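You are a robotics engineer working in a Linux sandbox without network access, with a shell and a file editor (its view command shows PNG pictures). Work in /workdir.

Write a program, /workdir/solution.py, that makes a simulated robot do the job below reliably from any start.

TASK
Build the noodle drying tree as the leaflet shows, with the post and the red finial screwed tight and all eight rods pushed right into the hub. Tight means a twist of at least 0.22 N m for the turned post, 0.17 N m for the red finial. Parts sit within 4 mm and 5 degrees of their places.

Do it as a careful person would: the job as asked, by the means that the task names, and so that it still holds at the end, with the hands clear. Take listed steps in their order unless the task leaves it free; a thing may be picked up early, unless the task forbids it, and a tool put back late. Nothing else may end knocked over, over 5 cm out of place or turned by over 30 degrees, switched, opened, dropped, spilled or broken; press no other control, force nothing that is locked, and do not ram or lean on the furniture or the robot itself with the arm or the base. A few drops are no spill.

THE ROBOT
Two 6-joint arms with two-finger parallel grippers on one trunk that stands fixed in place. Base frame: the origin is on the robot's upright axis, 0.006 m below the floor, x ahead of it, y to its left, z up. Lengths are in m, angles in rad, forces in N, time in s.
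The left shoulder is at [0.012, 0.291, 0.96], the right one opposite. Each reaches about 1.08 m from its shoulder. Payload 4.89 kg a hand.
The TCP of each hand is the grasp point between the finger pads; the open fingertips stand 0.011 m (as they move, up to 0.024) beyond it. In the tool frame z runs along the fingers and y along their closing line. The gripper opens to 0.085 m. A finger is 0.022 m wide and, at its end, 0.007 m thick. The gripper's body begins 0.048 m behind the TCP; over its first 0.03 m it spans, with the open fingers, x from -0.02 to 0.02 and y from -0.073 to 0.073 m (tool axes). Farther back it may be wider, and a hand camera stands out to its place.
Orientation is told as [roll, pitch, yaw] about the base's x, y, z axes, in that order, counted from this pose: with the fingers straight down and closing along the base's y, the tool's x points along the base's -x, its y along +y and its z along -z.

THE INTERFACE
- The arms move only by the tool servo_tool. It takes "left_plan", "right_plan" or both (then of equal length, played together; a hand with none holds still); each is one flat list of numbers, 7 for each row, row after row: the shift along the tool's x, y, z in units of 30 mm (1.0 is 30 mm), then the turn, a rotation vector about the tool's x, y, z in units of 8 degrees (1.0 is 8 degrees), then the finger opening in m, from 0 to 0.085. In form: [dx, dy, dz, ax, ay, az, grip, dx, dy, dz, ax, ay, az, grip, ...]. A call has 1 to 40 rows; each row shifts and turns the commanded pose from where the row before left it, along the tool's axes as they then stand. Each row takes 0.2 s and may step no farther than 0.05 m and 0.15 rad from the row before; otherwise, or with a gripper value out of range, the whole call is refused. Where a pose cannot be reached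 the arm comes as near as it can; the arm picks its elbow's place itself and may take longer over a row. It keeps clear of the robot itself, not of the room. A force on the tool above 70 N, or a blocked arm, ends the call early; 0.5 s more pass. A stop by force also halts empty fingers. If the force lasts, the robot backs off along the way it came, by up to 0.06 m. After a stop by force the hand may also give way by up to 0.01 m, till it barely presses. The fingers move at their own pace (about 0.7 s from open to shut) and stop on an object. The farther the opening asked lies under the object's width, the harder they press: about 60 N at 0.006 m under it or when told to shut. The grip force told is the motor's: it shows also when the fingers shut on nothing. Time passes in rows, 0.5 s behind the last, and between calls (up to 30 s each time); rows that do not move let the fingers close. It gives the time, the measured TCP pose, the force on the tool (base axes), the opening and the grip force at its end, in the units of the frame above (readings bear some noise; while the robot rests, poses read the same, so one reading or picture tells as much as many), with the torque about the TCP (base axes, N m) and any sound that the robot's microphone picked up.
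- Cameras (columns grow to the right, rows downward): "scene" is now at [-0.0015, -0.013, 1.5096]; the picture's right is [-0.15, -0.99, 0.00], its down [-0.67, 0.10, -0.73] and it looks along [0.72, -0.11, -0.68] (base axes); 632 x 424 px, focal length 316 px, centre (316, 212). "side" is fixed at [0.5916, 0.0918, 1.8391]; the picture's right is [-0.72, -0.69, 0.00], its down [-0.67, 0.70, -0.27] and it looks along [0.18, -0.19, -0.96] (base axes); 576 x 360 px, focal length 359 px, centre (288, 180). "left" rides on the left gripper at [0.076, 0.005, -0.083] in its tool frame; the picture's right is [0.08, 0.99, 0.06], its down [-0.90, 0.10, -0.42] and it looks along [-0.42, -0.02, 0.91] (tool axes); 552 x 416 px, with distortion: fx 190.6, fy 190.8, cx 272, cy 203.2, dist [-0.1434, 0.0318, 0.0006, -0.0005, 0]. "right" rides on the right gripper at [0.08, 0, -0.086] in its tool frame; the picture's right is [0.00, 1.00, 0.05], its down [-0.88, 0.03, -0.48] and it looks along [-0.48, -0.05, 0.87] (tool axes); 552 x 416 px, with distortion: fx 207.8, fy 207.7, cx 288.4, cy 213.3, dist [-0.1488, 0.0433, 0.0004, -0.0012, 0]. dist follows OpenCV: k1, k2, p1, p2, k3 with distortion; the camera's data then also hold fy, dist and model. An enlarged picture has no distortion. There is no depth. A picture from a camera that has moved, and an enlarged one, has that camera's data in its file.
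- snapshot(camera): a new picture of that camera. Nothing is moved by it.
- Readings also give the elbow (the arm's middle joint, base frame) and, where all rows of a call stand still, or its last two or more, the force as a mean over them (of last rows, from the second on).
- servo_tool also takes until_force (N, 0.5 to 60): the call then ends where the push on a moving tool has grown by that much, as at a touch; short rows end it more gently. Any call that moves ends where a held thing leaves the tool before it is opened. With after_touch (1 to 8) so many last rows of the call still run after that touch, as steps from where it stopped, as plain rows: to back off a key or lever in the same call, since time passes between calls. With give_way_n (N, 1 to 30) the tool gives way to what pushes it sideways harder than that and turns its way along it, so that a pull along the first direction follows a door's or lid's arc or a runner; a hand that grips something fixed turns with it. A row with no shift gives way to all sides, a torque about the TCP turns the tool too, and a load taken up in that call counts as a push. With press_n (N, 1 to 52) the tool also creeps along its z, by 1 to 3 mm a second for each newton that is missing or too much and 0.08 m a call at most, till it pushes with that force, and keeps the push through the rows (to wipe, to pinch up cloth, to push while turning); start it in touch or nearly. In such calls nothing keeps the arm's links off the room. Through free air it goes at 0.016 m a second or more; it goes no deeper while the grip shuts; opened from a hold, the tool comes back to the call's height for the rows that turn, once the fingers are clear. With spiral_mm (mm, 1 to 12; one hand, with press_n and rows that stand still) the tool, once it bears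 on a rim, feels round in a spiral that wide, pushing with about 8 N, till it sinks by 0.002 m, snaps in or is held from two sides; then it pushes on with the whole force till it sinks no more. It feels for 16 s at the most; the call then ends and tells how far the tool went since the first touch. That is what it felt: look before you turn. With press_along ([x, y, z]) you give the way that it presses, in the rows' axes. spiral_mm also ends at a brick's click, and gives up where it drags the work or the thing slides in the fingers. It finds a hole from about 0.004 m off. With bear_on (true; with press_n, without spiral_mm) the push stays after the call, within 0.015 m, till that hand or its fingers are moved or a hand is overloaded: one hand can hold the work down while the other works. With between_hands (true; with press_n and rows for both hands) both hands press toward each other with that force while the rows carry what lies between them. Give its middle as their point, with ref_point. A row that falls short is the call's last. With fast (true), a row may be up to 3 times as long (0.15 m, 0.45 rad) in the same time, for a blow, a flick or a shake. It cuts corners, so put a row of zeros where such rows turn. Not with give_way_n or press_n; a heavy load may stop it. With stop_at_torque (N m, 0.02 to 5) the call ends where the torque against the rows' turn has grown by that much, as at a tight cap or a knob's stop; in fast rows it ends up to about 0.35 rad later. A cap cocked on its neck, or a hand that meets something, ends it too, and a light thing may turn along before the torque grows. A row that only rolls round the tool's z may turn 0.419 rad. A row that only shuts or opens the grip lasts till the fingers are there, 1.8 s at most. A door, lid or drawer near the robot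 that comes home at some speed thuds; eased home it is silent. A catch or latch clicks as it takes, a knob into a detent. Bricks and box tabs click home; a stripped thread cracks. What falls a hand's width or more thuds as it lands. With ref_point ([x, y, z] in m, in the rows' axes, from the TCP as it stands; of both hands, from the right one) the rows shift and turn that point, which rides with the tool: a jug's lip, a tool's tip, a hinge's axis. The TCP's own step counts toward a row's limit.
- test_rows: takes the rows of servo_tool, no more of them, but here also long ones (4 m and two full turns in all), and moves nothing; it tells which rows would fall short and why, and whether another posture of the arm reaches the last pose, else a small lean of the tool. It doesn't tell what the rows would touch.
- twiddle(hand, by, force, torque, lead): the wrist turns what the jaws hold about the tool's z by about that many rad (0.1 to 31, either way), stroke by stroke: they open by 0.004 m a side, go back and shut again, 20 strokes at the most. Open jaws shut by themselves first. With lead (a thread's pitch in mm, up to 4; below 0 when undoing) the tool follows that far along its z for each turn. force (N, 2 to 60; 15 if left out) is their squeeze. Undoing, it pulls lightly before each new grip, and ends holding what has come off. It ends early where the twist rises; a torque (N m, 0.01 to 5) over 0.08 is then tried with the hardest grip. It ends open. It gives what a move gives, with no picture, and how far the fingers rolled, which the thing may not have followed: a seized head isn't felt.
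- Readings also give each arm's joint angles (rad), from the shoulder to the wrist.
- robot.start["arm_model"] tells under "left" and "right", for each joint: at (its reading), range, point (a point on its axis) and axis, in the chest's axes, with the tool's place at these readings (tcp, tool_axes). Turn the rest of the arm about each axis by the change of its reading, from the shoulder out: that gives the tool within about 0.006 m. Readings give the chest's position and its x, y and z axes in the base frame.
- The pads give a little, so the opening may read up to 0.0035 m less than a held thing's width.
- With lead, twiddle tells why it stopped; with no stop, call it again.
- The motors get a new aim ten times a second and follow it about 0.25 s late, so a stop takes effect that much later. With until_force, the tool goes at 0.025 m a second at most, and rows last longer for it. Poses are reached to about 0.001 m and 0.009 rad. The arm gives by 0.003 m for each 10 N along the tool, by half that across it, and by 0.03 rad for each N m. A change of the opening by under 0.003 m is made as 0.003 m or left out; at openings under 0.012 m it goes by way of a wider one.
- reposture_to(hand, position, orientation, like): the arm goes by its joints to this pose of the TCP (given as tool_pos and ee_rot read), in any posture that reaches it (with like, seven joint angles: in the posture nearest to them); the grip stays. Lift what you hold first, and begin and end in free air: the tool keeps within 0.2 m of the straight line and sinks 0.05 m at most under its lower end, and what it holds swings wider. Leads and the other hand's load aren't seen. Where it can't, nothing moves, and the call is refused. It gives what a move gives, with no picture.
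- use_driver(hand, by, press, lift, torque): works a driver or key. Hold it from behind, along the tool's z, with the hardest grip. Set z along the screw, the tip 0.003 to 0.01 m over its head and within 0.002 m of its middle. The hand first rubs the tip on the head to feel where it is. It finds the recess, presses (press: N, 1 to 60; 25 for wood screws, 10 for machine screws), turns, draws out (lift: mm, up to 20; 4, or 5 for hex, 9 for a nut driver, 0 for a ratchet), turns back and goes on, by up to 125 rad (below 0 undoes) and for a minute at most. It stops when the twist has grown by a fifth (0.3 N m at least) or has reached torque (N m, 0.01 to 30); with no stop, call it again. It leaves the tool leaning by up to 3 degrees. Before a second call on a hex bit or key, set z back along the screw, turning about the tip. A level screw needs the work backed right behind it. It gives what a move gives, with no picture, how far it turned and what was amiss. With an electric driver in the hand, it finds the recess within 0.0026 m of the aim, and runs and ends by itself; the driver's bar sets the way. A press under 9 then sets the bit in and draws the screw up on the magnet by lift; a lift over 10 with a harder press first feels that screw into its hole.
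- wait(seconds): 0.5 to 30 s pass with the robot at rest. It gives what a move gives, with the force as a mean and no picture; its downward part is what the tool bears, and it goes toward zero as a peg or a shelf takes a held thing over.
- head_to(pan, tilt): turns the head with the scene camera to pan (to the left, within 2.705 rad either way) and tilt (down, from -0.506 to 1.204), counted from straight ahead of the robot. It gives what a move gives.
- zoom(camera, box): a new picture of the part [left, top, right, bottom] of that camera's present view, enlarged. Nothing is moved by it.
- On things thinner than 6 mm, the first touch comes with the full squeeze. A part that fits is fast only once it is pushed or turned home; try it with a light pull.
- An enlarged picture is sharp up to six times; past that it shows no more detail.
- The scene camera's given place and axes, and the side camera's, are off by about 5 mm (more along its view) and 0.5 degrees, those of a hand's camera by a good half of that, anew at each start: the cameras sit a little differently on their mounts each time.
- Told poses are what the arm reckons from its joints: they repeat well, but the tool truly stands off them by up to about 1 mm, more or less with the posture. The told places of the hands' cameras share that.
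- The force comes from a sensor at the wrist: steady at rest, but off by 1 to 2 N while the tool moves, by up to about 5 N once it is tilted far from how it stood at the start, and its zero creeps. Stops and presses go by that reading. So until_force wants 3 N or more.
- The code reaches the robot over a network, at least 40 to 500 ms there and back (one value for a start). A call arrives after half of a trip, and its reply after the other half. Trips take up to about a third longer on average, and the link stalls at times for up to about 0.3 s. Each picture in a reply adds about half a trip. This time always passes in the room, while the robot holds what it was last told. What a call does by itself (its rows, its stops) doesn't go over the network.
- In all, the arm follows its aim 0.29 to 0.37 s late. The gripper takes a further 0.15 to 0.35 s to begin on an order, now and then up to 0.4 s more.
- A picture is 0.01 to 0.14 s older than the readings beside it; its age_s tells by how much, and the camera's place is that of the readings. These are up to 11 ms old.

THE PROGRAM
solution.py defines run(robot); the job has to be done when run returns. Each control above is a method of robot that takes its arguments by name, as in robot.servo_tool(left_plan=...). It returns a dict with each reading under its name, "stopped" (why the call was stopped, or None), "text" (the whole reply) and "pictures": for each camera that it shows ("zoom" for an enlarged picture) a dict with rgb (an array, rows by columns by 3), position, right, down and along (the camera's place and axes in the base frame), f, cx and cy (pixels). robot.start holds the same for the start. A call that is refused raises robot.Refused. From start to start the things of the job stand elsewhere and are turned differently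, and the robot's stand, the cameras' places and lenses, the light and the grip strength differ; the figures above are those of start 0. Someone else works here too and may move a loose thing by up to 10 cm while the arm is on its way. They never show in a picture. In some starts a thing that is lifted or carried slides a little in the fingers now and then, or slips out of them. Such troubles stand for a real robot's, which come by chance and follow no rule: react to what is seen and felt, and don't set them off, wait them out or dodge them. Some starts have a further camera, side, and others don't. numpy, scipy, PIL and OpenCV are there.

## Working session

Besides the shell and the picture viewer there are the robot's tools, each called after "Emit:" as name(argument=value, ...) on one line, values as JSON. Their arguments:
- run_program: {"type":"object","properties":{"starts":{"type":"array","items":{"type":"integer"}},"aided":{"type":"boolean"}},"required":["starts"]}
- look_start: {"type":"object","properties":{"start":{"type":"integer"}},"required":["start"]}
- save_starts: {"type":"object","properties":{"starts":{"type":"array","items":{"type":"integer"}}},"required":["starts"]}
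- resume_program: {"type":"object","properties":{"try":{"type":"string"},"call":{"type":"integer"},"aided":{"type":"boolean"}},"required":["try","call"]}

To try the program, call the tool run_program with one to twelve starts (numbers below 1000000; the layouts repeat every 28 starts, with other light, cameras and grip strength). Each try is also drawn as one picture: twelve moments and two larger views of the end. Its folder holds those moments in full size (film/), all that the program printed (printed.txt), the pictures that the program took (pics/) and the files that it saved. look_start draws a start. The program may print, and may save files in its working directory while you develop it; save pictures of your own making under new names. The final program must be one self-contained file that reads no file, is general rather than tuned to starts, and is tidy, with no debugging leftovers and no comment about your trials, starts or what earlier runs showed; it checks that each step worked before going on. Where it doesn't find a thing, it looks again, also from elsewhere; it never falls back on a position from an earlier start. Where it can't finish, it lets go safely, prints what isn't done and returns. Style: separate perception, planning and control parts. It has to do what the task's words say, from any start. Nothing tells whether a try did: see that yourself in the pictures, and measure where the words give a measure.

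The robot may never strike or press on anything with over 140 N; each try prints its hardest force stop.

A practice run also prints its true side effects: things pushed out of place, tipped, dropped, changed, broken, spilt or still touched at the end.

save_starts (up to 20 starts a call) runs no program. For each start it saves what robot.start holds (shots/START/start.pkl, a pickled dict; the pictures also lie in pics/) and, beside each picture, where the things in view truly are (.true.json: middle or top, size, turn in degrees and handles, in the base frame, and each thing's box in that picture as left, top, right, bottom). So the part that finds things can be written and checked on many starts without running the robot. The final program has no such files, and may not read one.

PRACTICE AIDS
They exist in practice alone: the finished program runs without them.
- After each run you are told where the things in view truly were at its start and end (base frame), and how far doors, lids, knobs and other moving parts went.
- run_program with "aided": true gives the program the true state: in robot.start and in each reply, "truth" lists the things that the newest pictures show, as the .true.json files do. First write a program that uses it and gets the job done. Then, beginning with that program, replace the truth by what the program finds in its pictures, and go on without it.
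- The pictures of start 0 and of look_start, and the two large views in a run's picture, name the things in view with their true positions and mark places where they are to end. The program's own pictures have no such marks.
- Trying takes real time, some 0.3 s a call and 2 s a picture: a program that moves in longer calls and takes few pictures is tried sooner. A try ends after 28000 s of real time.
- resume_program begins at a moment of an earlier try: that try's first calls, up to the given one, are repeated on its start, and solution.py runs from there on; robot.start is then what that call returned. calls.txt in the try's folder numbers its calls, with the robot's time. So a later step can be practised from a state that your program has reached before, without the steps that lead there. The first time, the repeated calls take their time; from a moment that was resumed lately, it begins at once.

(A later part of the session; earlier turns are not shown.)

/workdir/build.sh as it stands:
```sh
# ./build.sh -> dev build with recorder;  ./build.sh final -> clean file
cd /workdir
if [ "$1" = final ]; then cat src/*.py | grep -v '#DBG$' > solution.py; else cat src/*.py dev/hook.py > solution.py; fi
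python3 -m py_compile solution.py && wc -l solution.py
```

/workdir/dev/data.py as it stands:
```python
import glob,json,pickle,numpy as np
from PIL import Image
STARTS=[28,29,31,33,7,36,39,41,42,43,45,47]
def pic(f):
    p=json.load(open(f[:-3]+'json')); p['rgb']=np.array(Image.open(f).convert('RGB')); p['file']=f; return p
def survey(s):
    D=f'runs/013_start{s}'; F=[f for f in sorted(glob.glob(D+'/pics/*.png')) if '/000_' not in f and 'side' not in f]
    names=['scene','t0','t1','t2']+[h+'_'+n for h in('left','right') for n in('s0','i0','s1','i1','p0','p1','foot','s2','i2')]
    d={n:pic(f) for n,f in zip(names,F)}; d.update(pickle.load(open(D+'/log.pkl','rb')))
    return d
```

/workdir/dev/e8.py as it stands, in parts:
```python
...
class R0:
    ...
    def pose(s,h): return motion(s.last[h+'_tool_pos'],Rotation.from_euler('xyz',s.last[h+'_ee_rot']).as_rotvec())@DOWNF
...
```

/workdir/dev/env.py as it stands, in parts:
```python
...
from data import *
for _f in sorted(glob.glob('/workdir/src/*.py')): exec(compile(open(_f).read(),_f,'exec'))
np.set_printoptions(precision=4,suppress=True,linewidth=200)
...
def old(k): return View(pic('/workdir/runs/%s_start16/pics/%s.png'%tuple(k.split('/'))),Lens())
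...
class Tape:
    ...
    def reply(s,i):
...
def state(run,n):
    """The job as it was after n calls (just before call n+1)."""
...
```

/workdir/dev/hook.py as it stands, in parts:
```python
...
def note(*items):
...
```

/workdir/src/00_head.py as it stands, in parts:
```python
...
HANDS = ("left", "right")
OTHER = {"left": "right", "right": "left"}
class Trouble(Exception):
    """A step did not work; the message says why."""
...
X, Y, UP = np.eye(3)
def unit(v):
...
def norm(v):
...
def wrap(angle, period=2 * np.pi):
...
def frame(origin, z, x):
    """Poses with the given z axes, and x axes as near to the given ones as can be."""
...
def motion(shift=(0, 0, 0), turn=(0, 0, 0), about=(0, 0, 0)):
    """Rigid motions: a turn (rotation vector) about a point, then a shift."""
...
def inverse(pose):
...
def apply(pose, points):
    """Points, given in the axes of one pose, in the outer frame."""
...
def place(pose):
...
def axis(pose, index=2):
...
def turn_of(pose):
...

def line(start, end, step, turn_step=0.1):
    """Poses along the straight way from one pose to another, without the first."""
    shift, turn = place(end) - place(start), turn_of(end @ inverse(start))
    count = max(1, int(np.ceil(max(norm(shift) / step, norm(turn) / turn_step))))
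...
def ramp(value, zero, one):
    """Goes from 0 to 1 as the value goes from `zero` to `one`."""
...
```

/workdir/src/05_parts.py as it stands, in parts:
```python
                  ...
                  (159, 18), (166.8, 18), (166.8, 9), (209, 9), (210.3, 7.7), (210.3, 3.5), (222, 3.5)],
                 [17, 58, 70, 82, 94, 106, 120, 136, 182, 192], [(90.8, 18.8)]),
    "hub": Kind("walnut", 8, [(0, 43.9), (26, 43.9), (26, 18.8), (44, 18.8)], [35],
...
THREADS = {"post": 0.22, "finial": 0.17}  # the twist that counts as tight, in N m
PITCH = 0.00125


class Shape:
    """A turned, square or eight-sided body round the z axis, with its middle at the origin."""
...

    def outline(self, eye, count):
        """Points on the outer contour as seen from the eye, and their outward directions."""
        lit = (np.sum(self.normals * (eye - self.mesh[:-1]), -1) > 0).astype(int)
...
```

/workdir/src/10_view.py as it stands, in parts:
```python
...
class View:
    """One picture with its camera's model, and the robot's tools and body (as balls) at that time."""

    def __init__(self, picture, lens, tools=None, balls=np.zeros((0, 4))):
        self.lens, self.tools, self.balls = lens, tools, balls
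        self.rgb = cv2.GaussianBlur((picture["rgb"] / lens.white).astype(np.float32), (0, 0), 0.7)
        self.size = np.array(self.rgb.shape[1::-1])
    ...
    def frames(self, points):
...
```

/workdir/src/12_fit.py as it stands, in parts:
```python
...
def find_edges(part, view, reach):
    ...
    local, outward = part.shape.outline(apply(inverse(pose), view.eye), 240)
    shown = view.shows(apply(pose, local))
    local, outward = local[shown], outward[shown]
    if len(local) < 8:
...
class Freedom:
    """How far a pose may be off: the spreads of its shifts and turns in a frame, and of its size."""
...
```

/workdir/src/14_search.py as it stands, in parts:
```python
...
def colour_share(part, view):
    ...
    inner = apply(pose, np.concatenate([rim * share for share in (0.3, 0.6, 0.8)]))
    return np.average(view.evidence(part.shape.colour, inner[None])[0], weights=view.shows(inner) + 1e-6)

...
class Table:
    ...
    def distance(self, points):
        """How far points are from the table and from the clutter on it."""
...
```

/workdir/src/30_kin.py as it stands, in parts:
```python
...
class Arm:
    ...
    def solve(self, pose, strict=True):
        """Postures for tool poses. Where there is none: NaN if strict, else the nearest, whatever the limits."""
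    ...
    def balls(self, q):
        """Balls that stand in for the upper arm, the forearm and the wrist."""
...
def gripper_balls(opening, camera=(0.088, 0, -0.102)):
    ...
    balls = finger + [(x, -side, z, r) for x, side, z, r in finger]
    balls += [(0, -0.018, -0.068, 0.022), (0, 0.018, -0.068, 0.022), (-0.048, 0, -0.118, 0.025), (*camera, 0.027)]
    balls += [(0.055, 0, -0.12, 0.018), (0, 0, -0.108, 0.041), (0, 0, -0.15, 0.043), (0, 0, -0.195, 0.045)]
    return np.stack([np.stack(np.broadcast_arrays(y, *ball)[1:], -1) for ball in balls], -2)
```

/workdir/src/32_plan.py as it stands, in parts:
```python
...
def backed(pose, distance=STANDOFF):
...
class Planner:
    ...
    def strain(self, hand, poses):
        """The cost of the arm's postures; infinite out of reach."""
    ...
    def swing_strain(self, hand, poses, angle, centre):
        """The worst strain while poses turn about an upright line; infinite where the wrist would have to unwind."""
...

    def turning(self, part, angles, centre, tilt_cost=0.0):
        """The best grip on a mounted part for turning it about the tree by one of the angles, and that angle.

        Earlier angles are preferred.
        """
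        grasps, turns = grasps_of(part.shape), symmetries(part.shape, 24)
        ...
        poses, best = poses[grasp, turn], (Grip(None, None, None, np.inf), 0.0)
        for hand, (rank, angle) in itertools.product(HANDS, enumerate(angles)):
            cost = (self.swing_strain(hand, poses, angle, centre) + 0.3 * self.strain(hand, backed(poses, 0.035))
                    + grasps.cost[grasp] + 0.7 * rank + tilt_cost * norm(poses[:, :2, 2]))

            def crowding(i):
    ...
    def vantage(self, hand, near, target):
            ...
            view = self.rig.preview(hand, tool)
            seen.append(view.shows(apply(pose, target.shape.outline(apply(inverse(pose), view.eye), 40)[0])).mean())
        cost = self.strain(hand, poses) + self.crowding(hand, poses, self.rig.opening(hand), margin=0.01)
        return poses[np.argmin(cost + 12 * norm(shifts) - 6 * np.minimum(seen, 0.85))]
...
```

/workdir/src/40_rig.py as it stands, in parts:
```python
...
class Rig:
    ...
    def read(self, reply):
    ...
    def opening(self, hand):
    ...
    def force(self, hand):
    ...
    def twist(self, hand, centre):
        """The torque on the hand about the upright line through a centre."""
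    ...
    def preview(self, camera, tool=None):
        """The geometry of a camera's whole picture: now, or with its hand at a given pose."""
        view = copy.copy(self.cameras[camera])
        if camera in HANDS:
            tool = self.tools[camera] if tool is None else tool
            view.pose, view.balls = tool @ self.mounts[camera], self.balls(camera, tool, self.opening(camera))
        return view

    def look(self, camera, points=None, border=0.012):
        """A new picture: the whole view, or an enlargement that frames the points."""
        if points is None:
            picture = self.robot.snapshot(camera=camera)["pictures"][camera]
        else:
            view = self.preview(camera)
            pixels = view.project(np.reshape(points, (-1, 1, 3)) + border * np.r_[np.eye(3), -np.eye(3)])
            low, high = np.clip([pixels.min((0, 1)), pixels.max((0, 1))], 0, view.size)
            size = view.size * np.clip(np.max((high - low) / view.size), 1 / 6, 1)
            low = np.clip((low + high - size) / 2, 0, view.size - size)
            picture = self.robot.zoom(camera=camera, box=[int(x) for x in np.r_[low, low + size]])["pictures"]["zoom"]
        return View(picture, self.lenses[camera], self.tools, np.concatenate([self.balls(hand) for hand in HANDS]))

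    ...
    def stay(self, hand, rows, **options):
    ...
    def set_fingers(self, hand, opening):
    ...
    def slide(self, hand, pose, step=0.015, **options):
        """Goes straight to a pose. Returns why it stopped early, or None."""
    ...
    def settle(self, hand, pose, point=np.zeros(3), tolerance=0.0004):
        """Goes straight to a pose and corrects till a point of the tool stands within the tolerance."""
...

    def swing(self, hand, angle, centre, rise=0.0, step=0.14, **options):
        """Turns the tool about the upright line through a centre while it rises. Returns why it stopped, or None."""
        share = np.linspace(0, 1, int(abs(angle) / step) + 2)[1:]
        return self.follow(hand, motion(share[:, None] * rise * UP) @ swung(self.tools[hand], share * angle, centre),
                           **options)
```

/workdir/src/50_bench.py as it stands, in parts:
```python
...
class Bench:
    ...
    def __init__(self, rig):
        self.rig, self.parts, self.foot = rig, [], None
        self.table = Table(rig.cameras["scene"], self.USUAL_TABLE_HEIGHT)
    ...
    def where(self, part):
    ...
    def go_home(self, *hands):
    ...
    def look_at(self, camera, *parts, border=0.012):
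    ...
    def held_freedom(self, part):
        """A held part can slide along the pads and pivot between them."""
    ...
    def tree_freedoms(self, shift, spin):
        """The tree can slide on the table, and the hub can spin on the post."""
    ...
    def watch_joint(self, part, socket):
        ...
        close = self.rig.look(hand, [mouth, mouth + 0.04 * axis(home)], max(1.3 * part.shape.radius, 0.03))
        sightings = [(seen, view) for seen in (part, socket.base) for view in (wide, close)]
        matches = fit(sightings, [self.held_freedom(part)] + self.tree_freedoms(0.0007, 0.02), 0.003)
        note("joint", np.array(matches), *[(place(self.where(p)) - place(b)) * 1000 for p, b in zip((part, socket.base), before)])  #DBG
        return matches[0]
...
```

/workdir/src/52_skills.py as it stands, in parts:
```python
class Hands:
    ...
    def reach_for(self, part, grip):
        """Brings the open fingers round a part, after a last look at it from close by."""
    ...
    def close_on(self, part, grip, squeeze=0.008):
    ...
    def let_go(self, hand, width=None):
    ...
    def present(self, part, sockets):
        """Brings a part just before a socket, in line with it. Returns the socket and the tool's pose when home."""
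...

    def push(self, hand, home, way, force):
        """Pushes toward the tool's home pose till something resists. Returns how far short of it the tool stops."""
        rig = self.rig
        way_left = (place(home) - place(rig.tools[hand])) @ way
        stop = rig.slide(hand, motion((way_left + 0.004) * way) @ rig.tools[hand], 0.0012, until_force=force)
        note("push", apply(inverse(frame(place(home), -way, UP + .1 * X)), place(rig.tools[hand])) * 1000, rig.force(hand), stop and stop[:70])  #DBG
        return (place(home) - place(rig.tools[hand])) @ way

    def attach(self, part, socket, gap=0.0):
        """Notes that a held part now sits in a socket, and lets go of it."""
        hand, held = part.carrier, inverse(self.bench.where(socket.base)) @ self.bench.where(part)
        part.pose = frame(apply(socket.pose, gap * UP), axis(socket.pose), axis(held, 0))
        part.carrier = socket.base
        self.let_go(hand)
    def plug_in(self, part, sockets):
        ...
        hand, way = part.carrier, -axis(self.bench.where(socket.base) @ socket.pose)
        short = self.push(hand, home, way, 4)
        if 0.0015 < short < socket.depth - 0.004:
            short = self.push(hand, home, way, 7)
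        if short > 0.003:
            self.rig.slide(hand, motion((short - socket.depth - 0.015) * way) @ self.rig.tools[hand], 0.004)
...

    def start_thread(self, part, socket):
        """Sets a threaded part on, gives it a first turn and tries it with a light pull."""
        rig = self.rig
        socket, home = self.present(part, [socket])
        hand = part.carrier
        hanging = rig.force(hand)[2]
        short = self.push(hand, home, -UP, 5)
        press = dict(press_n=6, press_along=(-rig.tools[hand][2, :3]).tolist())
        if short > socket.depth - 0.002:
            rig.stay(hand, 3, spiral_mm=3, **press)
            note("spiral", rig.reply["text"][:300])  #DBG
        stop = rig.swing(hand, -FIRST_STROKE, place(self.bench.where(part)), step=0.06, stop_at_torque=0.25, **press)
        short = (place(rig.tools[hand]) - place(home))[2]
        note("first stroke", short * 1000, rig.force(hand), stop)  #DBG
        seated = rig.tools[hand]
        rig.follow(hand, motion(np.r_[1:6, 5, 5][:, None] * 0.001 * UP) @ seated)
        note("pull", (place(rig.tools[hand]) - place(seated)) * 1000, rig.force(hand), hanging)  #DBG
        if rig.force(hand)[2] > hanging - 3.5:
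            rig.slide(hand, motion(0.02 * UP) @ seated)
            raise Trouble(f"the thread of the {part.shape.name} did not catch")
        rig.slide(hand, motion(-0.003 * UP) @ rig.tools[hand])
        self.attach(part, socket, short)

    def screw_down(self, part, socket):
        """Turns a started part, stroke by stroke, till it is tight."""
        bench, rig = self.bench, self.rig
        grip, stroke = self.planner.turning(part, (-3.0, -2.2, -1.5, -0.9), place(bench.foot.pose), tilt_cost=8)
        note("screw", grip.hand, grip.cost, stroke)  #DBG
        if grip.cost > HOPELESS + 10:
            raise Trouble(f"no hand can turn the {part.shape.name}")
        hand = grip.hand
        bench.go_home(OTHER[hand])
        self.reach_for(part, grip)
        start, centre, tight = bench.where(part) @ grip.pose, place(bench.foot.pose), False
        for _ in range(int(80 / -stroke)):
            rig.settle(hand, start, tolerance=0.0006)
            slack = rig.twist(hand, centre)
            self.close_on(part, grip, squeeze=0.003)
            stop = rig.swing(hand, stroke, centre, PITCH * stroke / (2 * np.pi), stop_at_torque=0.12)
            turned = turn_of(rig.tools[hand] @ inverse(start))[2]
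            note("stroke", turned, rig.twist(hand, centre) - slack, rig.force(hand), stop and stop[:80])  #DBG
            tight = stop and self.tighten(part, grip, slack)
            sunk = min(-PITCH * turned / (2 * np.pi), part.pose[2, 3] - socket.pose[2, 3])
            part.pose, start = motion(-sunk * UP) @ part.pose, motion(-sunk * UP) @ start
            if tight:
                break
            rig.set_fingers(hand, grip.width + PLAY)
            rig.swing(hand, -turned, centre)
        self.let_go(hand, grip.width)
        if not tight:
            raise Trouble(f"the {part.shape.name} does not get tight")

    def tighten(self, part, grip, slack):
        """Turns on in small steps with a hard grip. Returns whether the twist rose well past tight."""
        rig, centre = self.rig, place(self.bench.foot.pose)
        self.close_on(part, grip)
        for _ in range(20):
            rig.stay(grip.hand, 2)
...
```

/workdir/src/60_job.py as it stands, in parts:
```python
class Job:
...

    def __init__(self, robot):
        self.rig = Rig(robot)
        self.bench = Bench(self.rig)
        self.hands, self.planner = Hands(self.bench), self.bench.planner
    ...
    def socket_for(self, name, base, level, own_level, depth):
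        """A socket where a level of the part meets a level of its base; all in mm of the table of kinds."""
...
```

View /workdir/tmp/a.png

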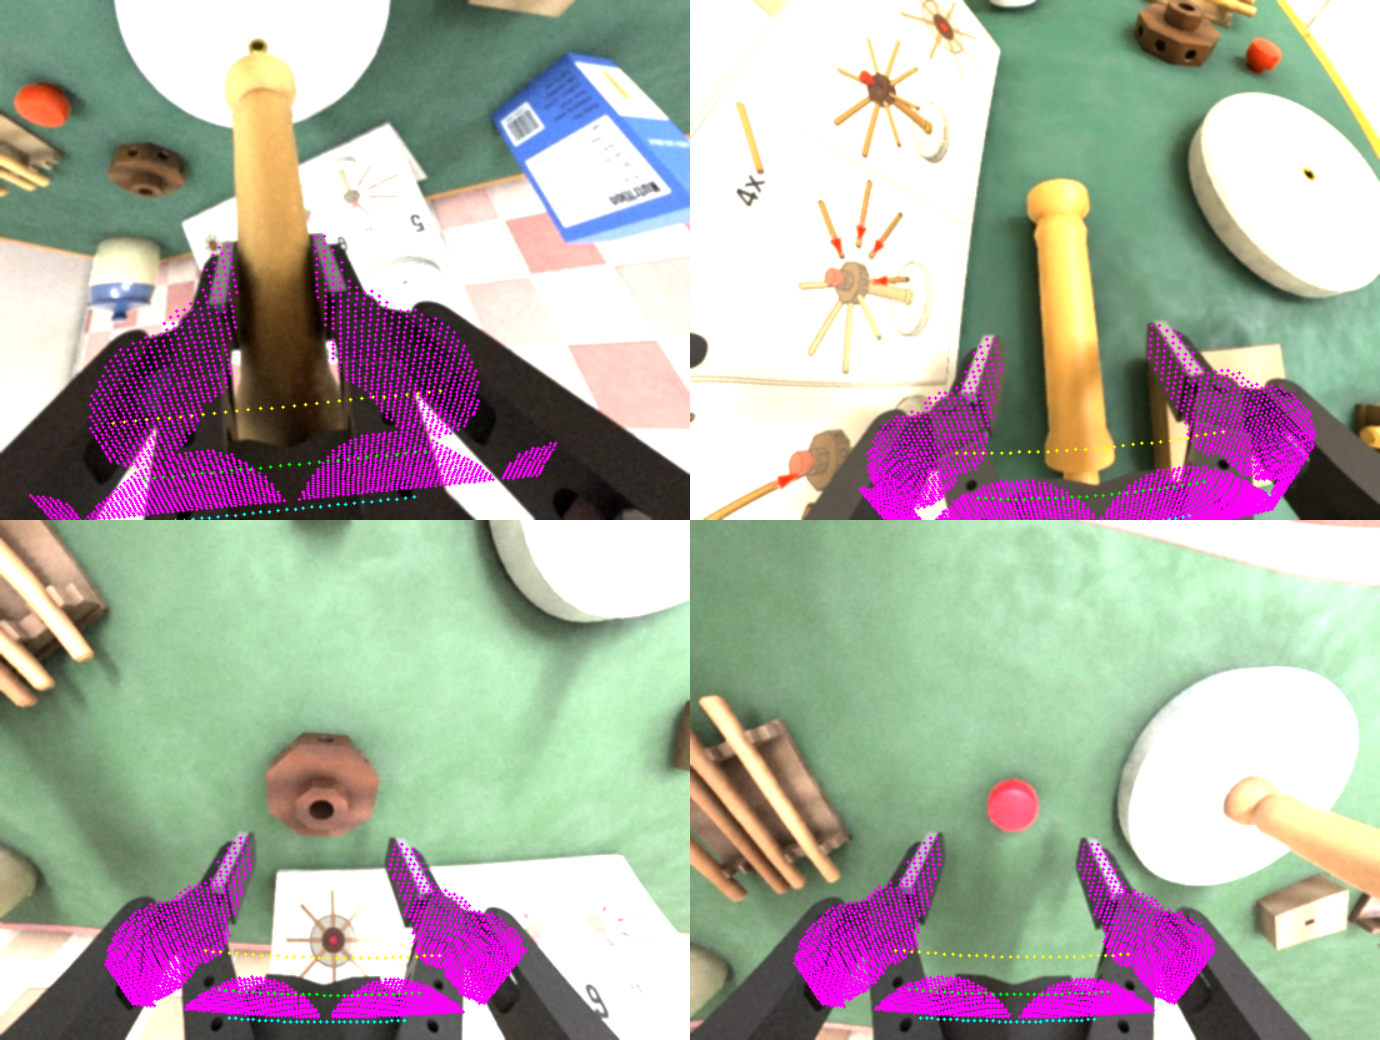

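```bash
cd /workdir && cat > dev/ed.py <<'EOF'
import glob
def sub(old,new,count=1):
    hits=[f for f in sorted(glob.glob('/workdir/src/*.py')) if old in open(f).read()]
    n=sum(open(f).read().count(old) for f in hits)
    assert n>=1 and (count==0 or n==count), (n,hits,old[:80])
    for f in hits: s=open(f).read(); open(f,'w').write(s.replace(old,new))
def method(name,new,file=None):
    """Replaces a whole def (by its name) with new text."""
    import re
    hits=[(f,m) for f in sorted(glob.glob('/workdir/src/*.py')) if not file or file in f for m in re.finditer(r'^( *)def '+name+r'\(.*\n(?:\1 +.*\n|\n(?=\n*\1 +\S))*',open(f).read(),re.M)]
    assert len(hits)==1,(name,len(hits))
    f,m=hits[0]; s=open(f).read(); new=new.strip('\n')
    open(f,'w').write(s[:m.start()]+new+'\n'+s[m.end():] if new else s[:m.start()]+s[m.end():].lstrip('\n'))
EOF
python3 - <<'EOF'
import sys; sys.path.insert(0,'dev')
from ed import *
sub("[17, 58, 70, 82, 94, 106, 120, 136, 182, 192]","[17, 58, 70, 82, 94, 106, 120, 136, 163, 182, 192]")
sub("""    balls += [(0, -0.018, -0.068, 0.022), (0, 0.018, -0.068, 0.022), (-0.048, 0, -0.118, 0.025), (*camera, 0.027)]
    balls += [(0.055, 0, -0.12, 0.018), (0, 0, -0.108, 0.041), (0, 0, -0.15, 0.043), (0, 0, -0.195, 0.045)]
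""","""    balls += [(0, -0.018, -0.069, 0.022), (0.008, 0, -0.072, 0.02), (0, 0.018, -0.069, 0.022)]
    balls += [(-0.048, 0, -0.118, 0.025), (0.055, 0, -0.12, 0.018), (*camera, 0.027)]
    balls += [(0, 0, -0.108, 0.041), (0, 0, -0.15, 0.043), (0, 0, -0.195, 0.045)]
""")
sub('''    """One picture with its camera's model, and the robot's tools and body (as balls) at that time."""

    def __init__(self, picture, lens, tools=None, balls=np.zeros((0, 4))):
        self.lens, self.tools, self.balls = lens, tools, balls
''','''    """One picture with its camera's model, the robot's tools and body (as balls) at that time, and the known parts."""

    def __init__(self, picture, lens, tools=None, balls=np.zeros((0, 4)), parts=()):
        self.lens, self.tools, self.balls, self.parts = lens, tools, balls, parts
''')
method('shows','''
    def shows(self, points, owner=None):
        """Which of the points are in the picture and not behind the robot, nor behind a part other than their owner."""
        shown = self.frames(points) & ~behind_balls(points, self.eye, self.balls)
        for part in self.parts if owner else ():
            if part is not owner and not part.lost:
                inward = inverse(part.where(self.tools))
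                shown &= ~part.shape.hides(apply(inward, points), apply(inward, self.eye))
        return shown
''')
method('hidden','''
def behind_balls(points, eye, balls):
    """Which of the points lie behind, or nearly behind, one of the balls (x, y, z, radius)."""
    centres = balls[:, :3] - eye
    along = unit(points - eye) @ centres.T
    depth = np.clip(along, 0, norm(points - eye)[..., None])
    crossed = norm(centres) ** 2 + depth * (depth - 2 * along) < (1.1 * balls[:, 3] - 0.0005) ** 2
    return np.any(crossed & (norm(centres) > balls[:, 3] + 0.015), -1)
''')
sub('''    def outline(self, eye, count):
        """Points on the outer''','''    def hides(self, points, eye):
        """Which of the points lie inside the body, or behind it as seen from the eye."""
        rays = unit(points - eye)
        near = norm(np.cross(rays, eye)) < 1.2 * self.extent
        depths = np.arange(-self.extent, self.extent, 0.005)[:, None] - rays[near] @ eye
        depths = np.clip(depths, 0, norm(points[near] - eye))
        near[near] = np.any(self.distance(eye + depths[..., None] * rays[near]) < -0.0004, 0)
        return near

    def outline(self, eye, count):
        """Points on the outer''')
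sub("    shown = view.shows(apply(pose, local))\n","    shown = view.shows(apply(pose, local), part)\n")
sub("weights=view.shows(inner) + 1e-6","weights=view.shows(inner, part) + 1e-6")
sub("""            seen.append(view.shows(apply(pose, target.shape.outline(apply(inverse(pose), view.eye), 40)[0])).mean())
""","""            rim, _ = target.shape.outline(apply(inverse(pose), view.eye), 40)
            seen.append(view.shows(apply(pose, rim), target).mean())
""")
sub("""    def __init__(self, robot):
        self.robot, start = robot, robot.start
""","""    def __init__(self, robot, parts):
        self.robot, self.parts, start = robot, parts, robot.start
""")
sub("""        view = copy.copy(self.cameras[camera])
        if camera in HANDS:
            tool = self.tools[camera] if tool is None else tool
            view.pose, view.balls = tool @ self.mounts[camera], self.balls(camera, tool, self.opening(camera))
        return view
""","""        view = copy.copy(self.cameras[camera])
        view.parts, view.tools = self.parts, self.tools if tool is None else {**self.tools, camera: tool}
        view.balls = np.concatenate([self.balls(hand, view.tools[hand], self.opening(hand)) for hand in HANDS])
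        if camera in HANDS:
            view.pose = view.tools[camera] @ self.mounts[camera]
        return view
""")
sub("""        if points is None:
            picture = self.robot.snapshot(camera=camera)["pictures"][camera]
        else:
            view = self.preview(camera)
""","""        view = self.preview(camera)
        if points is None:
            picture = self.robot.snapshot(camera=camera)["pictures"][camera]
        else:
""")
sub("        return View(picture, self.lenses[camera], self.tools, np.concatenate([self.balls(hand) for hand in HANDS]))","        return View(picture, view.lens, view.tools, view.balls, view.parts)")
sub("        self.rig, self.parts, self.foot = rig, [], None","        self.rig, self.parts, self.foot = rig, rig.parts, None")
sub("        self.rig = Rig(robot)\n","        self.rig = Rig(robot, parts=[])\n")
sub("""    def turning(self, part, angles, centre, tilt_cost=0.0):""","""    def turning(self, part, angles, centre):""")
sub("""        Earlier angles are preferred.
""","""        Earlier angles are preferred; on a thread, so are upright and wide grips.
""")
sub("""        for hand, (rank, angle) in itertools.product(HANDS, enumerate(angles)):
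            cost = (self.swing_strain(hand, poses, angle, centre) + 0.3 * self.strain(hand, backed(poses, 0.035))
                    + grasps.cost[grasp] + 0.7 * rank + tilt_cost * norm(poses[:, :2, 2]))
""","""        weakness = (part.shape.name in THREADS) * (8 * norm(poses[:, :2, 2]) + 5 * ramp(grasps.width[grasp], 0.03, 0.018))
        for hand, (rank, angle) in itertools.product(HANDS, enumerate(angles)):
            cost = (self.swing_strain(hand, poses, angle, centre) + 0.3 * self.strain(hand, backed(poses, 0.035))
                    + grasps.cost[grasp] + 0.7 * rank + weakness)
""")
sub('''    def swing(self, hand, angle, centre, rise=0.0, step=0.14, **options):
        """Turns the tool about the upright line through a centre while it rises. Returns why it stopped, or None."""
        share = np.linspace(0, 1, int(abs(angle) / step) + 2)[1:]
''','''    def swing(self, hand, angle, centre, rise=0.0, step=0.14, **options):
        """Turns the tool about the upright line through a centre while it rises. Returns why it stopped, or None."""
        share = np.r_[np.linspace(0, 1, int(abs(angle) / step) + 2)[1:], 1, 1]
''')
method('push','''
    def push(self, hand, home, way, force):
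        """Pushes toward the tool's home pose till it gets no farther. Returns how far short of home it stops."""
        rig = self.rig
        short = (place(home) - place(rig.tools[hand])) @ way
        for _ in range(6):
            stop = rig.slide(hand, motion((short + 0.005) * way) @ rig.tools[hand], 0.0012, until_force=force)
            before, short = short, (place(home) - place(rig.tools[hand])) @ way
            note("push", apply(inverse(frame(place(home), -way, UP + .1 * X)), place(rig.tools[hand])) * 1000, rig.force(hand), bool(stop))  #DBG
            if not stop or before - short < 0.0006:
                break
        return short
''')
sub("""        short = self.push(hand, home, way, 4)
        if 0.0015 < short < socket.depth - 0.004:
            short = self.push(hand, home, way, 7)
""","""        short = self.push(hand, home, way, 4 - 5 * way[2])
""")
method('start_thread','''
    def start_thread(self, part, socket):
        """Sets a threaded part on, gives it a first turn and tries it with a light pull."""
        rig = self.rig
        socket, home = self.present(part, [socket])
        hand = part.carrier
        short = self.push(hand, home, -UP, 5)
        press = dict(press_n=6, press_along=(-rig.tools[hand][2, :3]).tolist())
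        if short > socket.depth - 0.002:
            rig.stay(hand, 3, spiral_mm=3, **press)
            note("spiral", rig.reply["text"][-300:])  #DBG
        stop = rig.swing(hand, -FIRST_STROKE, place(self.bench.where(part)), step=0.06, **press)
        seated = rig.tools[hand]
        note("first stroke", (place(seated) - place(home))[2] * 1000, rig.force(hand), stop)  #DBG
        rig.slide(hand, motion(0.01 * UP) @ seated, 0.002)
        note("pull", (place(rig.tools[hand]) - place(seated)) * 1000, rig.force(hand))  #DBG
        if rig.tools[hand][2, 3] > seated[2, 3] + 0.003:
            rig.slide(hand, motion(0.02 * UP) @ seated)
            raise Trouble(f"the thread of the {part.shape.name} did not catch")
        rig.slide(hand, motion(-0.007 * UP) @ rig.tools[hand], 0.004)
        self.attach(part, socket, seated[2, 3] - home[2, 3])
''')
method('screw_down','''
    def screw_down(self, part, socket):
        """Turns a started part, stroke by stroke, till it is tight."""
        bench, rig = self.bench, self.rig
        grip, stroke = self.planner.turning(part, (-5.0, -3.0, -2.2, -1.5, -0.9), place(bench.foot.pose))
        note("screw", grip.hand, grip.cost, stroke, grip.width, axis(grip.pose))  #DBG
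        if grip.cost > HOPELESS + 10:
            raise Trouble(f"no hand can turn the {part.shape.name}")
        hand = grip.hand
        bench.go_home(OTHER[hand])
        self.reach_for(part, grip)
        start, centre, tight = bench.where(part) @ grip.pose, place(bench.foot.pose), False
        for _ in range(int(80 / -stroke)):
            rig.settle(hand, start, tolerance=0.001)
            self.close_on(part, grip, squeeze=0.003)
            gripped = rig.tools[hand]
            stop = rig.swing(hand, stroke, centre, PITCH * stroke / (2 * np.pi), stop_at_torque=0.11)
            turn = rig.tools[hand] @ inverse(gripped)
            turned = stroke / 2 + wrap(turn_of(turn)[2] - stroke / 2)
            sunk = min(-PITCH * turned / (2 * np.pi), part.pose[2, 3] - socket.pose[2, 3])
            felt = pivot_offset(turn, centre)
            note("stroke", turned, rig.twist(hand, centre), rig.force(hand), felt * 1000, bool(stop))  #DBG
            part.pose, start, centre = motion(-sunk * UP) @ part.pose, motion(felt - sunk * UP) @ start, centre + felt
            rig.set_fingers(hand, grip.width + PLAY)
            tight = stop and self.tighten(part, grip, centre)
            if tight:
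                note("tight, gap left", (part.pose[2, 3] - socket.pose[2, 3]) * 1000)  #DBG
                part.pose = socket.pose
                break
            rig.swing(hand, -stroke / 2 + wrap(turn_of(start @ inverse(rig.tools[hand]))[2] + stroke / 2), centre)
        self.let_go(hand, grip.width)
        if not tight:
            raise Trouble(f"the {part.shape.name} does not get tight")
''')
method('tighten','''
    def tighten(self, part, grip, centre):
        """Takes a hard grip, turns on in small steps and opens. Returns whether the twist rose well past tight."""
        rig, hand = self.rig, grip.hand
        slack, twists = rig.twist(hand, centre), []
        self.close_on(part, grip)
        while len(twists) < 40 and max(twists, default=0) < FIRM_TWIST and (len(twists) < 4 or max(twists[-3:]) > 0.06):
            rig.swing(hand, -0.016, centre)
            twists.append(rig.twist(hand, centre) - slack)
        rig.set_fingers(hand, grip.width + PLAY)
        drift = rig.twist(hand, centre) - slack
        note("  twists", np.round(twists, 2), "drift", drift)  #DBG
        return max(twists) - max(drift, 0) > 1.25 * THREADS[part.shape.name]
''')
sub("PITCH = 0.00125\n","FIRM_TWIST = 0.34  # what both are tightened to\nPITCH = 0.00125\n")
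sub('''def line(start, end''','''def pivot_offset(turn, guess):
    """How far the upright axis of a turn lies from a guess; damped where the turn is too small to tell."""
    slopes = np.eye(2) - turn[:2, :2]
    return np.r_[np.linalg.solve(slopes.T @ slopes + 0.5 * np.eye(2), slopes.T @ (apply(turn, guess) - guess)[:2]), 0]


def line(start, end''')
sub("""        sightings = [(seen, view) for seen in (part, socket.base) for view in (wide, close)]
        matches = fit(sightings, [self.held_freedom(part)] + self.tree_freedoms(0.0007, 0.02), 0.003)
""","""        views, freedoms = [wide, close], [self.held_freedom(part)] + self.tree_freedoms(0.0007, 0.02)
        if part.shape.name == "post":
            views.append(self.look_at("scene", part, socket.base))
            freedoms.append(Freedom(views[-1], 0.001, 0, views[-1].pose))
        matches = fit([(seen, view) for seen in (part, socket.base) for view in views], freedoms, 0.004)
""")
EOF
./build.sh && cd dev && python3 -c "
from env import *
j=state('014_start43',64); p=j.part('post'); so=j.socket_for('post','foot',30,12,12); p.pose,p.carrier=so.pose,so.base
for s in (.93,1,1.03,1.07):
    p.shape=Shape('post',s); g,a=j.planner.turning(p,(-5.,-3.,-2.2),place(j.bench.foot.pose)); print(s,g.hand,g.cost,g.width,a,axis(g.pose),place(g.pose)[2]-p.shape.half)
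"
```

```text
1802 solution.py
0.93 left 0.02000000000000063 0.03348 -5.0 [ 0.  0. -1.] -0.045890964638536334
1 left 0.6200000000000007 0.036 -5.0 [ 0.  0. -1.] -0.04527747313697987
1.03 left 0.6200000000000007 0.037079999999999995 -5.0 [ 0.  0. -1.] -0.047166507303947156
1.07 left 1.2950000000000006 0.038520000000000006 -5.0 [ 0.  0. -1.] -0.047193798831449515
```

Emit:
run_program(starts=[16,43,28,31])

```text
start 16: the program ran to its end; ended at 978 s after 467 calls; force stops 0; side effects: none; picture: runs/016_start16/film.png
truly, at the start (base frame, m): marble foot middle [0.774, 0.184, 0.762], turned -60.0 degrees; eight-sided hub middle [0.925, -0.012, 0.769], turned -100.0 degrees; drying rod middle [0.664, 0.636, 0.771], turned 89.0 degrees; drying rod middle [0.663, 0.591, 0.771], turned 89.0 degrees; drying rod middle [0.663, 0.545, 0.771], turned 89.0 degrees; drying rod middle [0.655, 0.5, 0.771], turned 89.0 degrees; drying rod middle [0.803, -0.135, 0.771], turned 88.0 degrees; drying rod middle [0.806, -0.161, 0.771], turned 89.0 degrees; drying rod middle [0.805, -0.207, 0.771], turned 89.0 degrees; drying rod middle [0.805, -0.253, 0.771], turned 89.0 degrees; turned post middle [0.711, 0.337, 0.765], turned 78.0 degrees; red finial middle [0.786, -0.03, 0.762], turned -101.0 degrees; post block middle [0.763, 0.394, 0.759], turned -22.0 degrees; rod rest middle [0.806, -0.183, 0.759], turned -91.0 degrees; rod rest middle [0.663, 0.569, 0.759], turned -91.0 degrees; long life milk carton middle [0.938, 0.487, 0.831], turned 156.0 degrees
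truly, at the end (base frame, m): marble foot middle [0.775, 0.184, 0.762], turned -60.0 degrees; eight-sided hub middle [0.775, 0.184, 0.962], turned -81.0 degrees; drying rod middle [0.837, 0.273, 0.95], turned -35.0 degrees; drying rod middle [0.757, 0.291, 0.95], turned -170.0 degrees; drying rod middle [0.686, 0.246, 0.95], turned -124.0 degrees; drying rod middle [0.667, 0.168, 0.95], turned -81.0 degrees; drying rod middle [0.803, -0.136, 0.771], turned 88.0 degrees; drying rod middle [0.863, 0.121, 0.95], turned 55.0 degrees; drying rod middle [0.713, 0.095, 0.95], turned -33.0 degrees; drying rod middle [0.793, 0.077, 0.95], turned 11.0 degrees; turned post middle [0.775, 0.184, 0.881], turned -56.0 degrees; red finial middle [0.775, 0.184, 1.0], turned -121.0 degrees
Stopped because the fingers met something beside the rod. Not done: pushing rod 8 in, checking the rods.
[327] TROUBLE the rod did not go in
[384] TROUBLE the rod did not go in
[429] TROUBLE the fingers met something beside the rod
[435] TROUBLE the fingers met something beside the rod
[441] TROUBLE the fingers met something beside the rod
[446] TROUBLE the fingers met something beside the rod
calls 467 cpu 54

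start 43: the program ran to its end; ended at 1094 s after 494 calls; force stops 0; side effects: none; picture: runs/016_start43/film.png
truly, at the start (base frame, m): marble foot middle [0.802, 0.225, 0.751], turned -59.0 degrees; eight-sided hub middle [0.914, 0.032, 0.758], turned -160.0 degrees; drying rod middle [0.646, 0.562, 0.76], turned 97.0 degrees; drying rod middle [0.659, 0.498, 0.76], turned 97.0 degrees; drying rod middle [0.665, 0.453, 0.76], turned 97.0 degrees; drying rod middle [0.671, 0.408, 0.76], turned 97.0 degrees; drying rod middle [0.889, -0.089, 0.76], turned 82.0 degrees; drying rod middle [0.882, -0.134, 0.76], turned 82.0 degrees; drying rod middle [0.876, -0.179, 0.76], turned 82.0 degrees; drying rod middle [0.87, -0.224, 0.76], turned 82.0 degrees; turned post middle [0.968, 0.401, 0.755], turned 107.0 degrees; red finial middle [0.806, 0.028, 0.751], turned -44.0 degrees; rod rest middle [0.662, 0.477, 0.748], turned -83.0 degrees; post block middle [0.868, 0.42, 0.748], turned -75.0 degrees; plum tomatoes tin middle [0.849, 0.559, 0.789], turned -93.0 degrees
truly, at the end (base frame, m): marble foot middle [0.802, 0.227, 0.751], turned -60.0 degrees; eight-sided hub middle [0.803, 0.227, 0.949], turned -166.0 degrees; drying rod middle [0.775, 0.334, 0.937], turned -165.0 degrees; drying rod middle [0.86, 0.318, 0.937], turned 148.0 degrees; drying rod middle [0.709, 0.287, 0.937], turned -123.0 degrees; drying rod middle [0.907, 0.253, 0.937], turned 105.0 degrees; drying rod middle [0.698, 0.201, 0.938], turned -76.0 degrees; drying rod middle [0.747, 0.135, 0.938], turned -31.0 degrees; drying rod middle [0.829, 0.123, 0.937], turned 14.0 degrees; drying rod middle [0.895, 0.173, 0.937], turned 59.0 degrees; turned post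 middle [0.802, 0.227, 0.869], turned 15.0 degrees; red finial middle [0.802, 0.227, 0.987], turned -10.0 degrees
The noodle drying tree is built.
[301] TROUBLE the rod did not go in
[315] TROUBLE the rod did not go in
[329] TROUBLE the rod did not go in
[342] TROUBLE the rod did not go in
[429] TROUBLE the rod did not go in
calls 494 cpu 46

start 28: the program ran to its end; ended at 151 s after 98 calls; force stops 0; side effects: tree post is still touched; picture: runs/016_start28/film.png
truly, at the start (base frame, m): marble foot middle [0.792, -0.066, 0.76], turned 105.0 degrees; eight-sided hub middle [0.978, -0.266, 0.767], turned -57.0 degrees; drying rod middle [0.921, 0.318, 0.769], turned 101.0 degrees; drying rod middle [0.929, 0.277, 0.769], turned 101.0 degrees; drying rod middle [0.937, 0.235, 0.769], turned 101.0 degrees; drying rod middle [0.944, 0.194, 0.769], turned 101.0 degrees; drying rod middle [0.779, -0.415, 0.769], turned 103.0 degrees; drying rod middle [0.788, -0.455, 0.769], turned 103.0 degrees; drying rod middle [0.795, -0.477, 0.769], turned 103.0 degrees; drying rod middle [0.807, -0.535, 0.769], turned 103.0 degrees; turned post middle [1.067, 0.089, 0.764], turned -145.0 degrees; red finial middle [0.792, -0.237, 0.76], turned -178.0 degrees; rod rest middle [0.793, -0.474, 0.758], turned -77.0 degrees; tonic water can middle [0.76, -0.741, 0.804], turned 115.0 degrees
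truly, at the end (base frame, m): marble foot middle [0.739, -0.098, 0.833], turned 155.0 degrees; eight-sided hub middle [0.978, -0.266, 0.767], turned -57.0 degrees; drying rod middle [0.921, 0.318, 0.769], turned 101.0 degrees; drying rod middle [0.929, 0.277, 0.769], turned 101.0 degrees; drying rod middle [0.937, 0.235, 0.769], turned 101.0 degrees; drying rod middle [0.944, 0.194, 0.769], turned 101.0 degrees; drying rod middle [0.779, -0.415, 0.769], turned 103.0 degrees; drying rod middle [0.788, -0.455, 0.769], turned 103.0 degrees; drying rod middle [0.795, -0.477, 0.769], turned 103.0 degrees; drying rod middle [0.807, -0.535, 0.769], turned 103.0 degrees; turned post middle [0.733, -0.101, 0.944], turned -168.0 degrees; red finial middle [0.792, -0.237, 0.76], turned -178.0 degrees; post block middle [0.964, 0.091, 0.758], turned -153.0 degrees; rod rest middle [0.793, -0.474, 0.758], turned -77.0 degrees
Stopped because the tree is not where it was. Not done: screwing the post into the foot, putting the hub on the post, screwing the finial on, pushing rod 1 in, pushing rod 2 in, pushing rod 3 in, pushing rod 4 in, pushing rod 5 in, pushing rod 6 in, pushing rod 7 in, pushing rod 8 in, checking the rods.
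[84] TROUBLE the thread of the post did not catch
[86] TROUBLE the tree is not where it was
[88] TROUBLE the tree is not where it was
[90] TROUBLE the tree is not where it was
[92] TROUBLE the tree is not where it was
[94] TROUBLE the tree is not where it was
calls 98 cpu 17

start 31: the program ran to its end; ended at 784 s after 386 calls; force stops 0; side effects: none; picture: runs/016_start31/film.png
truly, at the start (base frame, m): marble foot middle [0.828, 0.031, 0.752], turned -110.0 degrees; eight-sided hub middle [0.882, -0.15, 0.759], turned -89.0 degrees; drying rod middle [0.768, 0.38, 0.761], turned 119.0 degrees; drying rod middle [0.789, 0.342, 0.761], turned 119.0 degrees; drying rod middle [0.81, 0.304, 0.761], turned 119.0 degrees; drying rod middle [0.831, 0.266, 0.761], turned -61.0 degrees; drying rod middle [0.712, -0.25, 0.761], turned 106.0 degrees; drying rod middle [0.724, -0.291, 0.761], turned 106.0 degrees; drying rod middle [0.736, -0.333, 0.761], turned 106.0 degrees; drying rod middle [0.748, -0.375, 0.761], turned 106.0 degrees; turned post middle [1.037, 0.277, 0.756], turned 123.0 degrees; red finial middle [0.795, -0.179, 0.752], turned 19.0 degrees; rod rest middle [0.73, -0.311, 0.749], turned -74.0 degrees; rod rest middle [0.799, 0.324, 0.749], turned -61.0 degrees
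truly, at the end (base frame, m): marble foot middle [0.828, 0.032, 0.752], turned -111.0 degrees; eight-sided hub middle [0.828, 0.032, 0.941], turned -148.0 degrees; drying rod middle [0.768, 0.38, 0.761], turned 119.0 degrees; drying rod middle [0.789, 0.342, 0.761], turned 119.0 degrees; drying rod middle [0.81, 0.304, 0.761], turned 119.0 degrees; drying rod middle [0.831, 0.266, 0.761], turned -61.0 degrees; drying rod middle [0.967, 0.442, 0.743], turned -49.0 degrees; drying rod middle [0.725, -0.292, 0.761], turned 106.0 degrees; drying rod middle [0.736, -0.334, 0.761], turned 106.0 degrees; drying rod middle [0.748, -0.376, 0.761], turned 106.0 degrees; turned post middle [0.828, 0.032, 0.865], turned 37.0 degrees; red finial middle [0.828, 0.032, 0.978], turned -79.0 degrees
Stopped because the rod did not go in. Not done: pushing rod 1 in, pushing rod 2 in, pushing rod 3 in, pushing rod 4 in, pushing rod 5 in, pushing rod 6 in, pushing rod 7 in, pushing rod 8 in, checking the rods.
[283] TROUBLE the rod did not go in
[297] TROUBLE the rod did not go in
[311] TROUBLE the rod did not go in
[325] TROUBLE the rod did not go in
[341] TROUBLE the rod did not go in
[356] TROUBLE the rod did not go in
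calls 386 cpu 27
```

```bash
cd /workdir && echo "--- 28" && cut -c1-170 runs/016_start28/log.txt | sed -n 9,22p; echo "--- 31"; grep -v "closed" runs/016_start31/log.txt | cut -c1-170 | sed -n 8,100p
```

```text
--- 28
[67] held post 0.9356 [-1.  -0.4  2.4] [ 0.001  0.008 -0.001]
[67] mounting cost 5.764 [ 0.753  0.436 -0.493]
[69] tree [0.981] [-0.4   -0.577 -0.997]
[70] held post 0.9254 [-0.562  0.706  0.716] [-0.002 -0.001 -0.   ]
[74] joint [0.92  0.917 0.956 1.    1.    1.   ] [-0.572 -0.775 -0.654] [-0.138 -0.023 -0.165]
[80] push [ 0.5 -0.1  3.8] [-1.9  1.   3.1] True
[81] push [ 0.4 -0.1  3.8] [-1.3  0.9  3.1] True
[82] first stroke 3.691 [ 0.8 -2.7  4.2] None
[83] pull [ 1.4 -0.3  3.7] [  0.1  -1.5 -16.5]
[84] TROUBLE the thread of the post did not catch
[84] mounting cost 5.441 [ 0.746  0.434 -0.505]
[86] tree [0.] [0. 0. 0.]
[86] TROUBLE the tree is not where it was
[86] mounting cost 5.441 [ 0.746  0.434 -0.505]
--- 31
[50] held post 0.8869 [-0.135  0.473 -0.451] [ 0.001 -0.025 -0.   ]
[50] mounting cost 3.226 [ 0.587  0.052 -0.808]
[52] tree [1.] [0.981 0.996 0.228]
[53] held post 0.9606 [-3.7  0.2  3.6] [0.001 0.04  0.   ]
[57] joint [0.948 0.98  0.    1.    0.962 1.   ] [-0.058 -0.033 -0.032] [-0.45  -0.454  0.146]
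[60] push [0.3 0.2 3.3] [ 0.6 -0.2 -3.1] True
[61] push [0.2 0.2 3.3] [ 0.7 -0.5 -0.7] True
[62] first stroke 2.632 [0.2 0.2 5.6] None
[63] pull [ 1.  -0.2  0.7] [  0.7  -1.4 -15.4]
[66] screw left 0.8248 -5 0.03553 [ 0.  0. -1.]
[68] tree [1.    0.699] [-1.4  1.3 -0.3]
[70] reach left [-1.4  1.3 -0.3] [-0.097 -0.122 -0.493] None
[73] stroke -5.01 0.03884 [ 1.6 -3.4  0.6] [-0.126  0.009  0.   ] False
[78] stroke -4.997 -0.01037 [-0.6 -0.3 -1.3] [-0.754 -0.222  0.   ] False
[83] stroke -5.006 0.0411 [ 4.1 -0.7  0.2] [1.3 0.1 0. ] False
[88] stroke -4.994 -0.00994 [-0.2 -0.3 -0.1] [ 0.329 -0.367  0.   ] False
[93] stroke -0.335 -0.1391 [-0.1 -1.1  0. ] [-0.408 -0.245  0.   ] True
[117]   twists [0.14 0.16 0.16 0.16 0.19 0.19 0.2  0.23 0.22 0.22 0.23 0.25 0.25 0.26 0.25 0.28 0.24 0.26 0.23 0.28 0.56] drift -0.0003423
[117] tight, gap left 0
[119] ===== putting the hub on the post 245.5
[120] take hub right cost 2.5 at [-0.    -0.004  0.028] [ 0.     0.259 -0.966] tool [-0.004  0.259 -0.966]
[122] lying hub 0.8782 [ 0.015  0.277 -0.492]
[125] reach right [ 0.019  0.327 -0.485] [ 0.313 -0.411 -0.015] None
[128] held hub 0.8187 [-0.647 -0.472  0.311] [ 0.003 -0.003 -0.002]
[128] mounting cost 1.064 [ 0.22   0.131 -0.967]
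[130] tree [0.871 0.948] [ 0.006 -1.032  0.231]
[131] held hub 0.8333 [0.01  0.277 0.175] [-0.005 -0.    -0.001]
[134] joint [0.832 0.839 0.917 0.767] [ 0.21  -0.397  0.367] [0.781 0.069 0.104]
[141] push [-0.715  0.023  0.062] [-0.1  0.6  5.5] False
[143] ===== screwing the finial on 290.7
[143] take finial right cost 1.585 at [-0.004  0.     0.016] [ 0.259  0.    -0.966] tool [ 0.257 -0.002 -0.966]
[145] lying finial 0.9944 [-0.24  -0.185  0.245]
[147] reach right [-0.222 -0.19   0.249] [-0.156  0.36  -1.011] None
[150] held finial 0.5909 [-0.7 -0.3  1.9] [-0.001  0.053  0.001]
[150] mounting cost 0.9731 [ 0.22   0.218 -0.951]
[152] tree [0.967 1.    0.97 ] [-0.693 -0.029 -0.083]
[153] held finial 0.5811 [ 0.406 -0.4   -0.655] [-0.002 -0.018  0.002]
[156] joint [0.644 0.564 0.987 0.967] [-0.225 -0.108  0.044] [-0.118  0.114  0.112]
[157] held finial 0.6067 [-0.231  0.101  0.608] [-0.003 -0.003  0.001]
[160] joint [0.623 0.576 0.987 0.984] [-0.312 -0.388  0.578] [0.066 0.179 0.021]
[161] held finial 0.6522 [-0.107 -0.084  0.484] [-0.002 -0.029  0.001]
[164] joint [0.653 0.623 0.966 0.932] [-0.204 -0.477  0.65 ] [ 0.047 -0.293 -0.132]
[170] push [ 0.1 -0.   8.7] [0.5 0.6 1.3] True
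[171] push [ 0.1 -0.   8.7] [0.6 0.6 1.7] True
[172] first stroke 8.467 [-3.1  1.3  5.9] None
[173] pull [0.7 0.  0.1] [-2.9  1.  -8.3]
[176] screw left 1.958 -5 0.03751 [ 0.  0. -1.]
[179] tree [0.994 0.467 1.   ] [-0.154  0.634 -0.247]
[185] reach left [-0.154  0.634 -0.247] [0.477 0.849 0.085] None
[188] stroke -5.001 0.02884 [-0.4 -2.9 -0.3] [ 0.191 -0.594  0.   ] False
[193] stroke -5.003 -0.01938 [-0.9  0.4 -2.3] [-0.56   0.612  0.   ] False
[198] stroke -4.997 -0.0006968 [-0.8  0.5 -2.7] [-0.248 -0.894  0.   ] False
[204] stroke -5.003 -0.0117 [ 3.9  1.1 -0.6] [0.255 0.756 0.   ] False
[209] stroke -4.997 -0.01004 [-0.4  0.1 -2.3] [0.246 0.383 0.   ] False
[214] stroke -5.004 -0.04068 [-1.8 -0.1 -2.6] [ 0.168 -0.046  0.   ] False
[219] stroke -5.004 0.009754 [ 0.4 -3.4 -0.3] [ 0.483 -0.611  0.   ] False
[224] stroke -4.093 -0.1608 [-1.4  1.2  0. ] [-0.517 -0.349  0.   ] True
[247]   twists [0.16 0.14 0.16 0.16 0.19 0.19 0.21 0.23 0.23 0.21 0.23 0.23 0.26 0.25 0.27 0.24 0.25 0.27 0.25 0.43] drift -9.007e-05
[247] tight, gap left 0.688
[249] ===== pushing rod 1 in 563
[249] rod costs [0.447 0.396]
[250] take rod right cost 0.3961 at [-0.015 -0.    -0.002] [0.991 0.    0.131] tool [ 0.12   0.034 -0.992]
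[252] lying rod 1 [-0.471  0.533 -0.084]
[254] reach right [-0.468  0.526 -0.084] [-0.187 -0.634 -0.674] None
[257] held rod 0.6693 [ -0.3   0.6 -13.2] [0.002 0.156 0.013]
[257] mounting cost 39.27 [ 0.391 -0.399 -0.829]
[259] held rod 0.7727 [-0.2 -1.2 12.3] [-0.009 -0.185 -0.01 ]
[259] take rod left cost 1.716 at [-0.005  0.009  0.041] [ 0.495 -0.859 -0.131] tool [ 0.283 -0.434 -0.855]
[263] reach left [-0.5 -0.3 -2.2] [ 0.252  0.13  -0.152] None
[267] held rod 0.8994 [-1.2 -0.2 -4.6] [ 0.002 -0.052  0.013]
[267] mounting cost -0.04137 [-0.067 -0.041 -0.997]
[270] tree [0.971 0.    0.992] [ 0.184 -0.33   0.122]
[271] held rod 0.9347 [-0.751 -0.499 -1.132] [-0.001 -0.038 -0.   ]
[274] joint [0.936 0.896 0.947 1.   ] [ 0.3 -0.4 -1.7] [-0.195 -0.218 -0.255]
[280] push [-0.9 -0.1 23.5] [0.6 0.  0. ] True
[281] push [-0.6 -0.1 14.1] [0.  0.3 0.2] True
[282] push [-0.6 -0.1 13.5] [-0.2 -0.2  0.2] True
[283] TROUBLE the rod did not go in
[283] mounting cost -0.006623 [-0.032  0.054 -0.998]
[286] tree [0.471 0.    1.   ] [-0.717  0.661 -0.239]
[287] held rod 0.9224 [ 0.6 -0.1 -2.4] [ 0.    -0.03   0.004]
[290] joint [0.91  0.917 0.836 0.762] [-0.099  0.523  0.623] [-0.019 -0.478  0.018]
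[295] push [-1.   0.4 17.9] [ 0.4  1.2 -0.2] True
[296] push [-1.1  0.2 17.7] [ 0.4  1.3 -1.2] True
[297] TROUBLE the rod did not go in
[297] mounting cost -0.0005744 [-0.015 -0.01  -1.   ]
[300] tree [0.689 0.    1.   ] [ 0.95  -0.336  0.252]
[301] held rod 0.8578 [ 0.42  -0.295 -1.108] [-0.001 -0.015 -0.001]
[304] joint [0.928 0.901 0.937 1.   ] [ 0.  -0.7 -2. ] [ 0.234 -0.286 -0.083]
[309] push [-0.4  0.2 16.1] [ 0.1 -0.3 -0.1] True
[310] push [-0.4  0.  15.9] [ 0.1 -0.1  0. ] True
[311] TROUBLE the rod did not go in
[311] mounting cost -0.01249 [-0.031 -0.021 -0.999]
```

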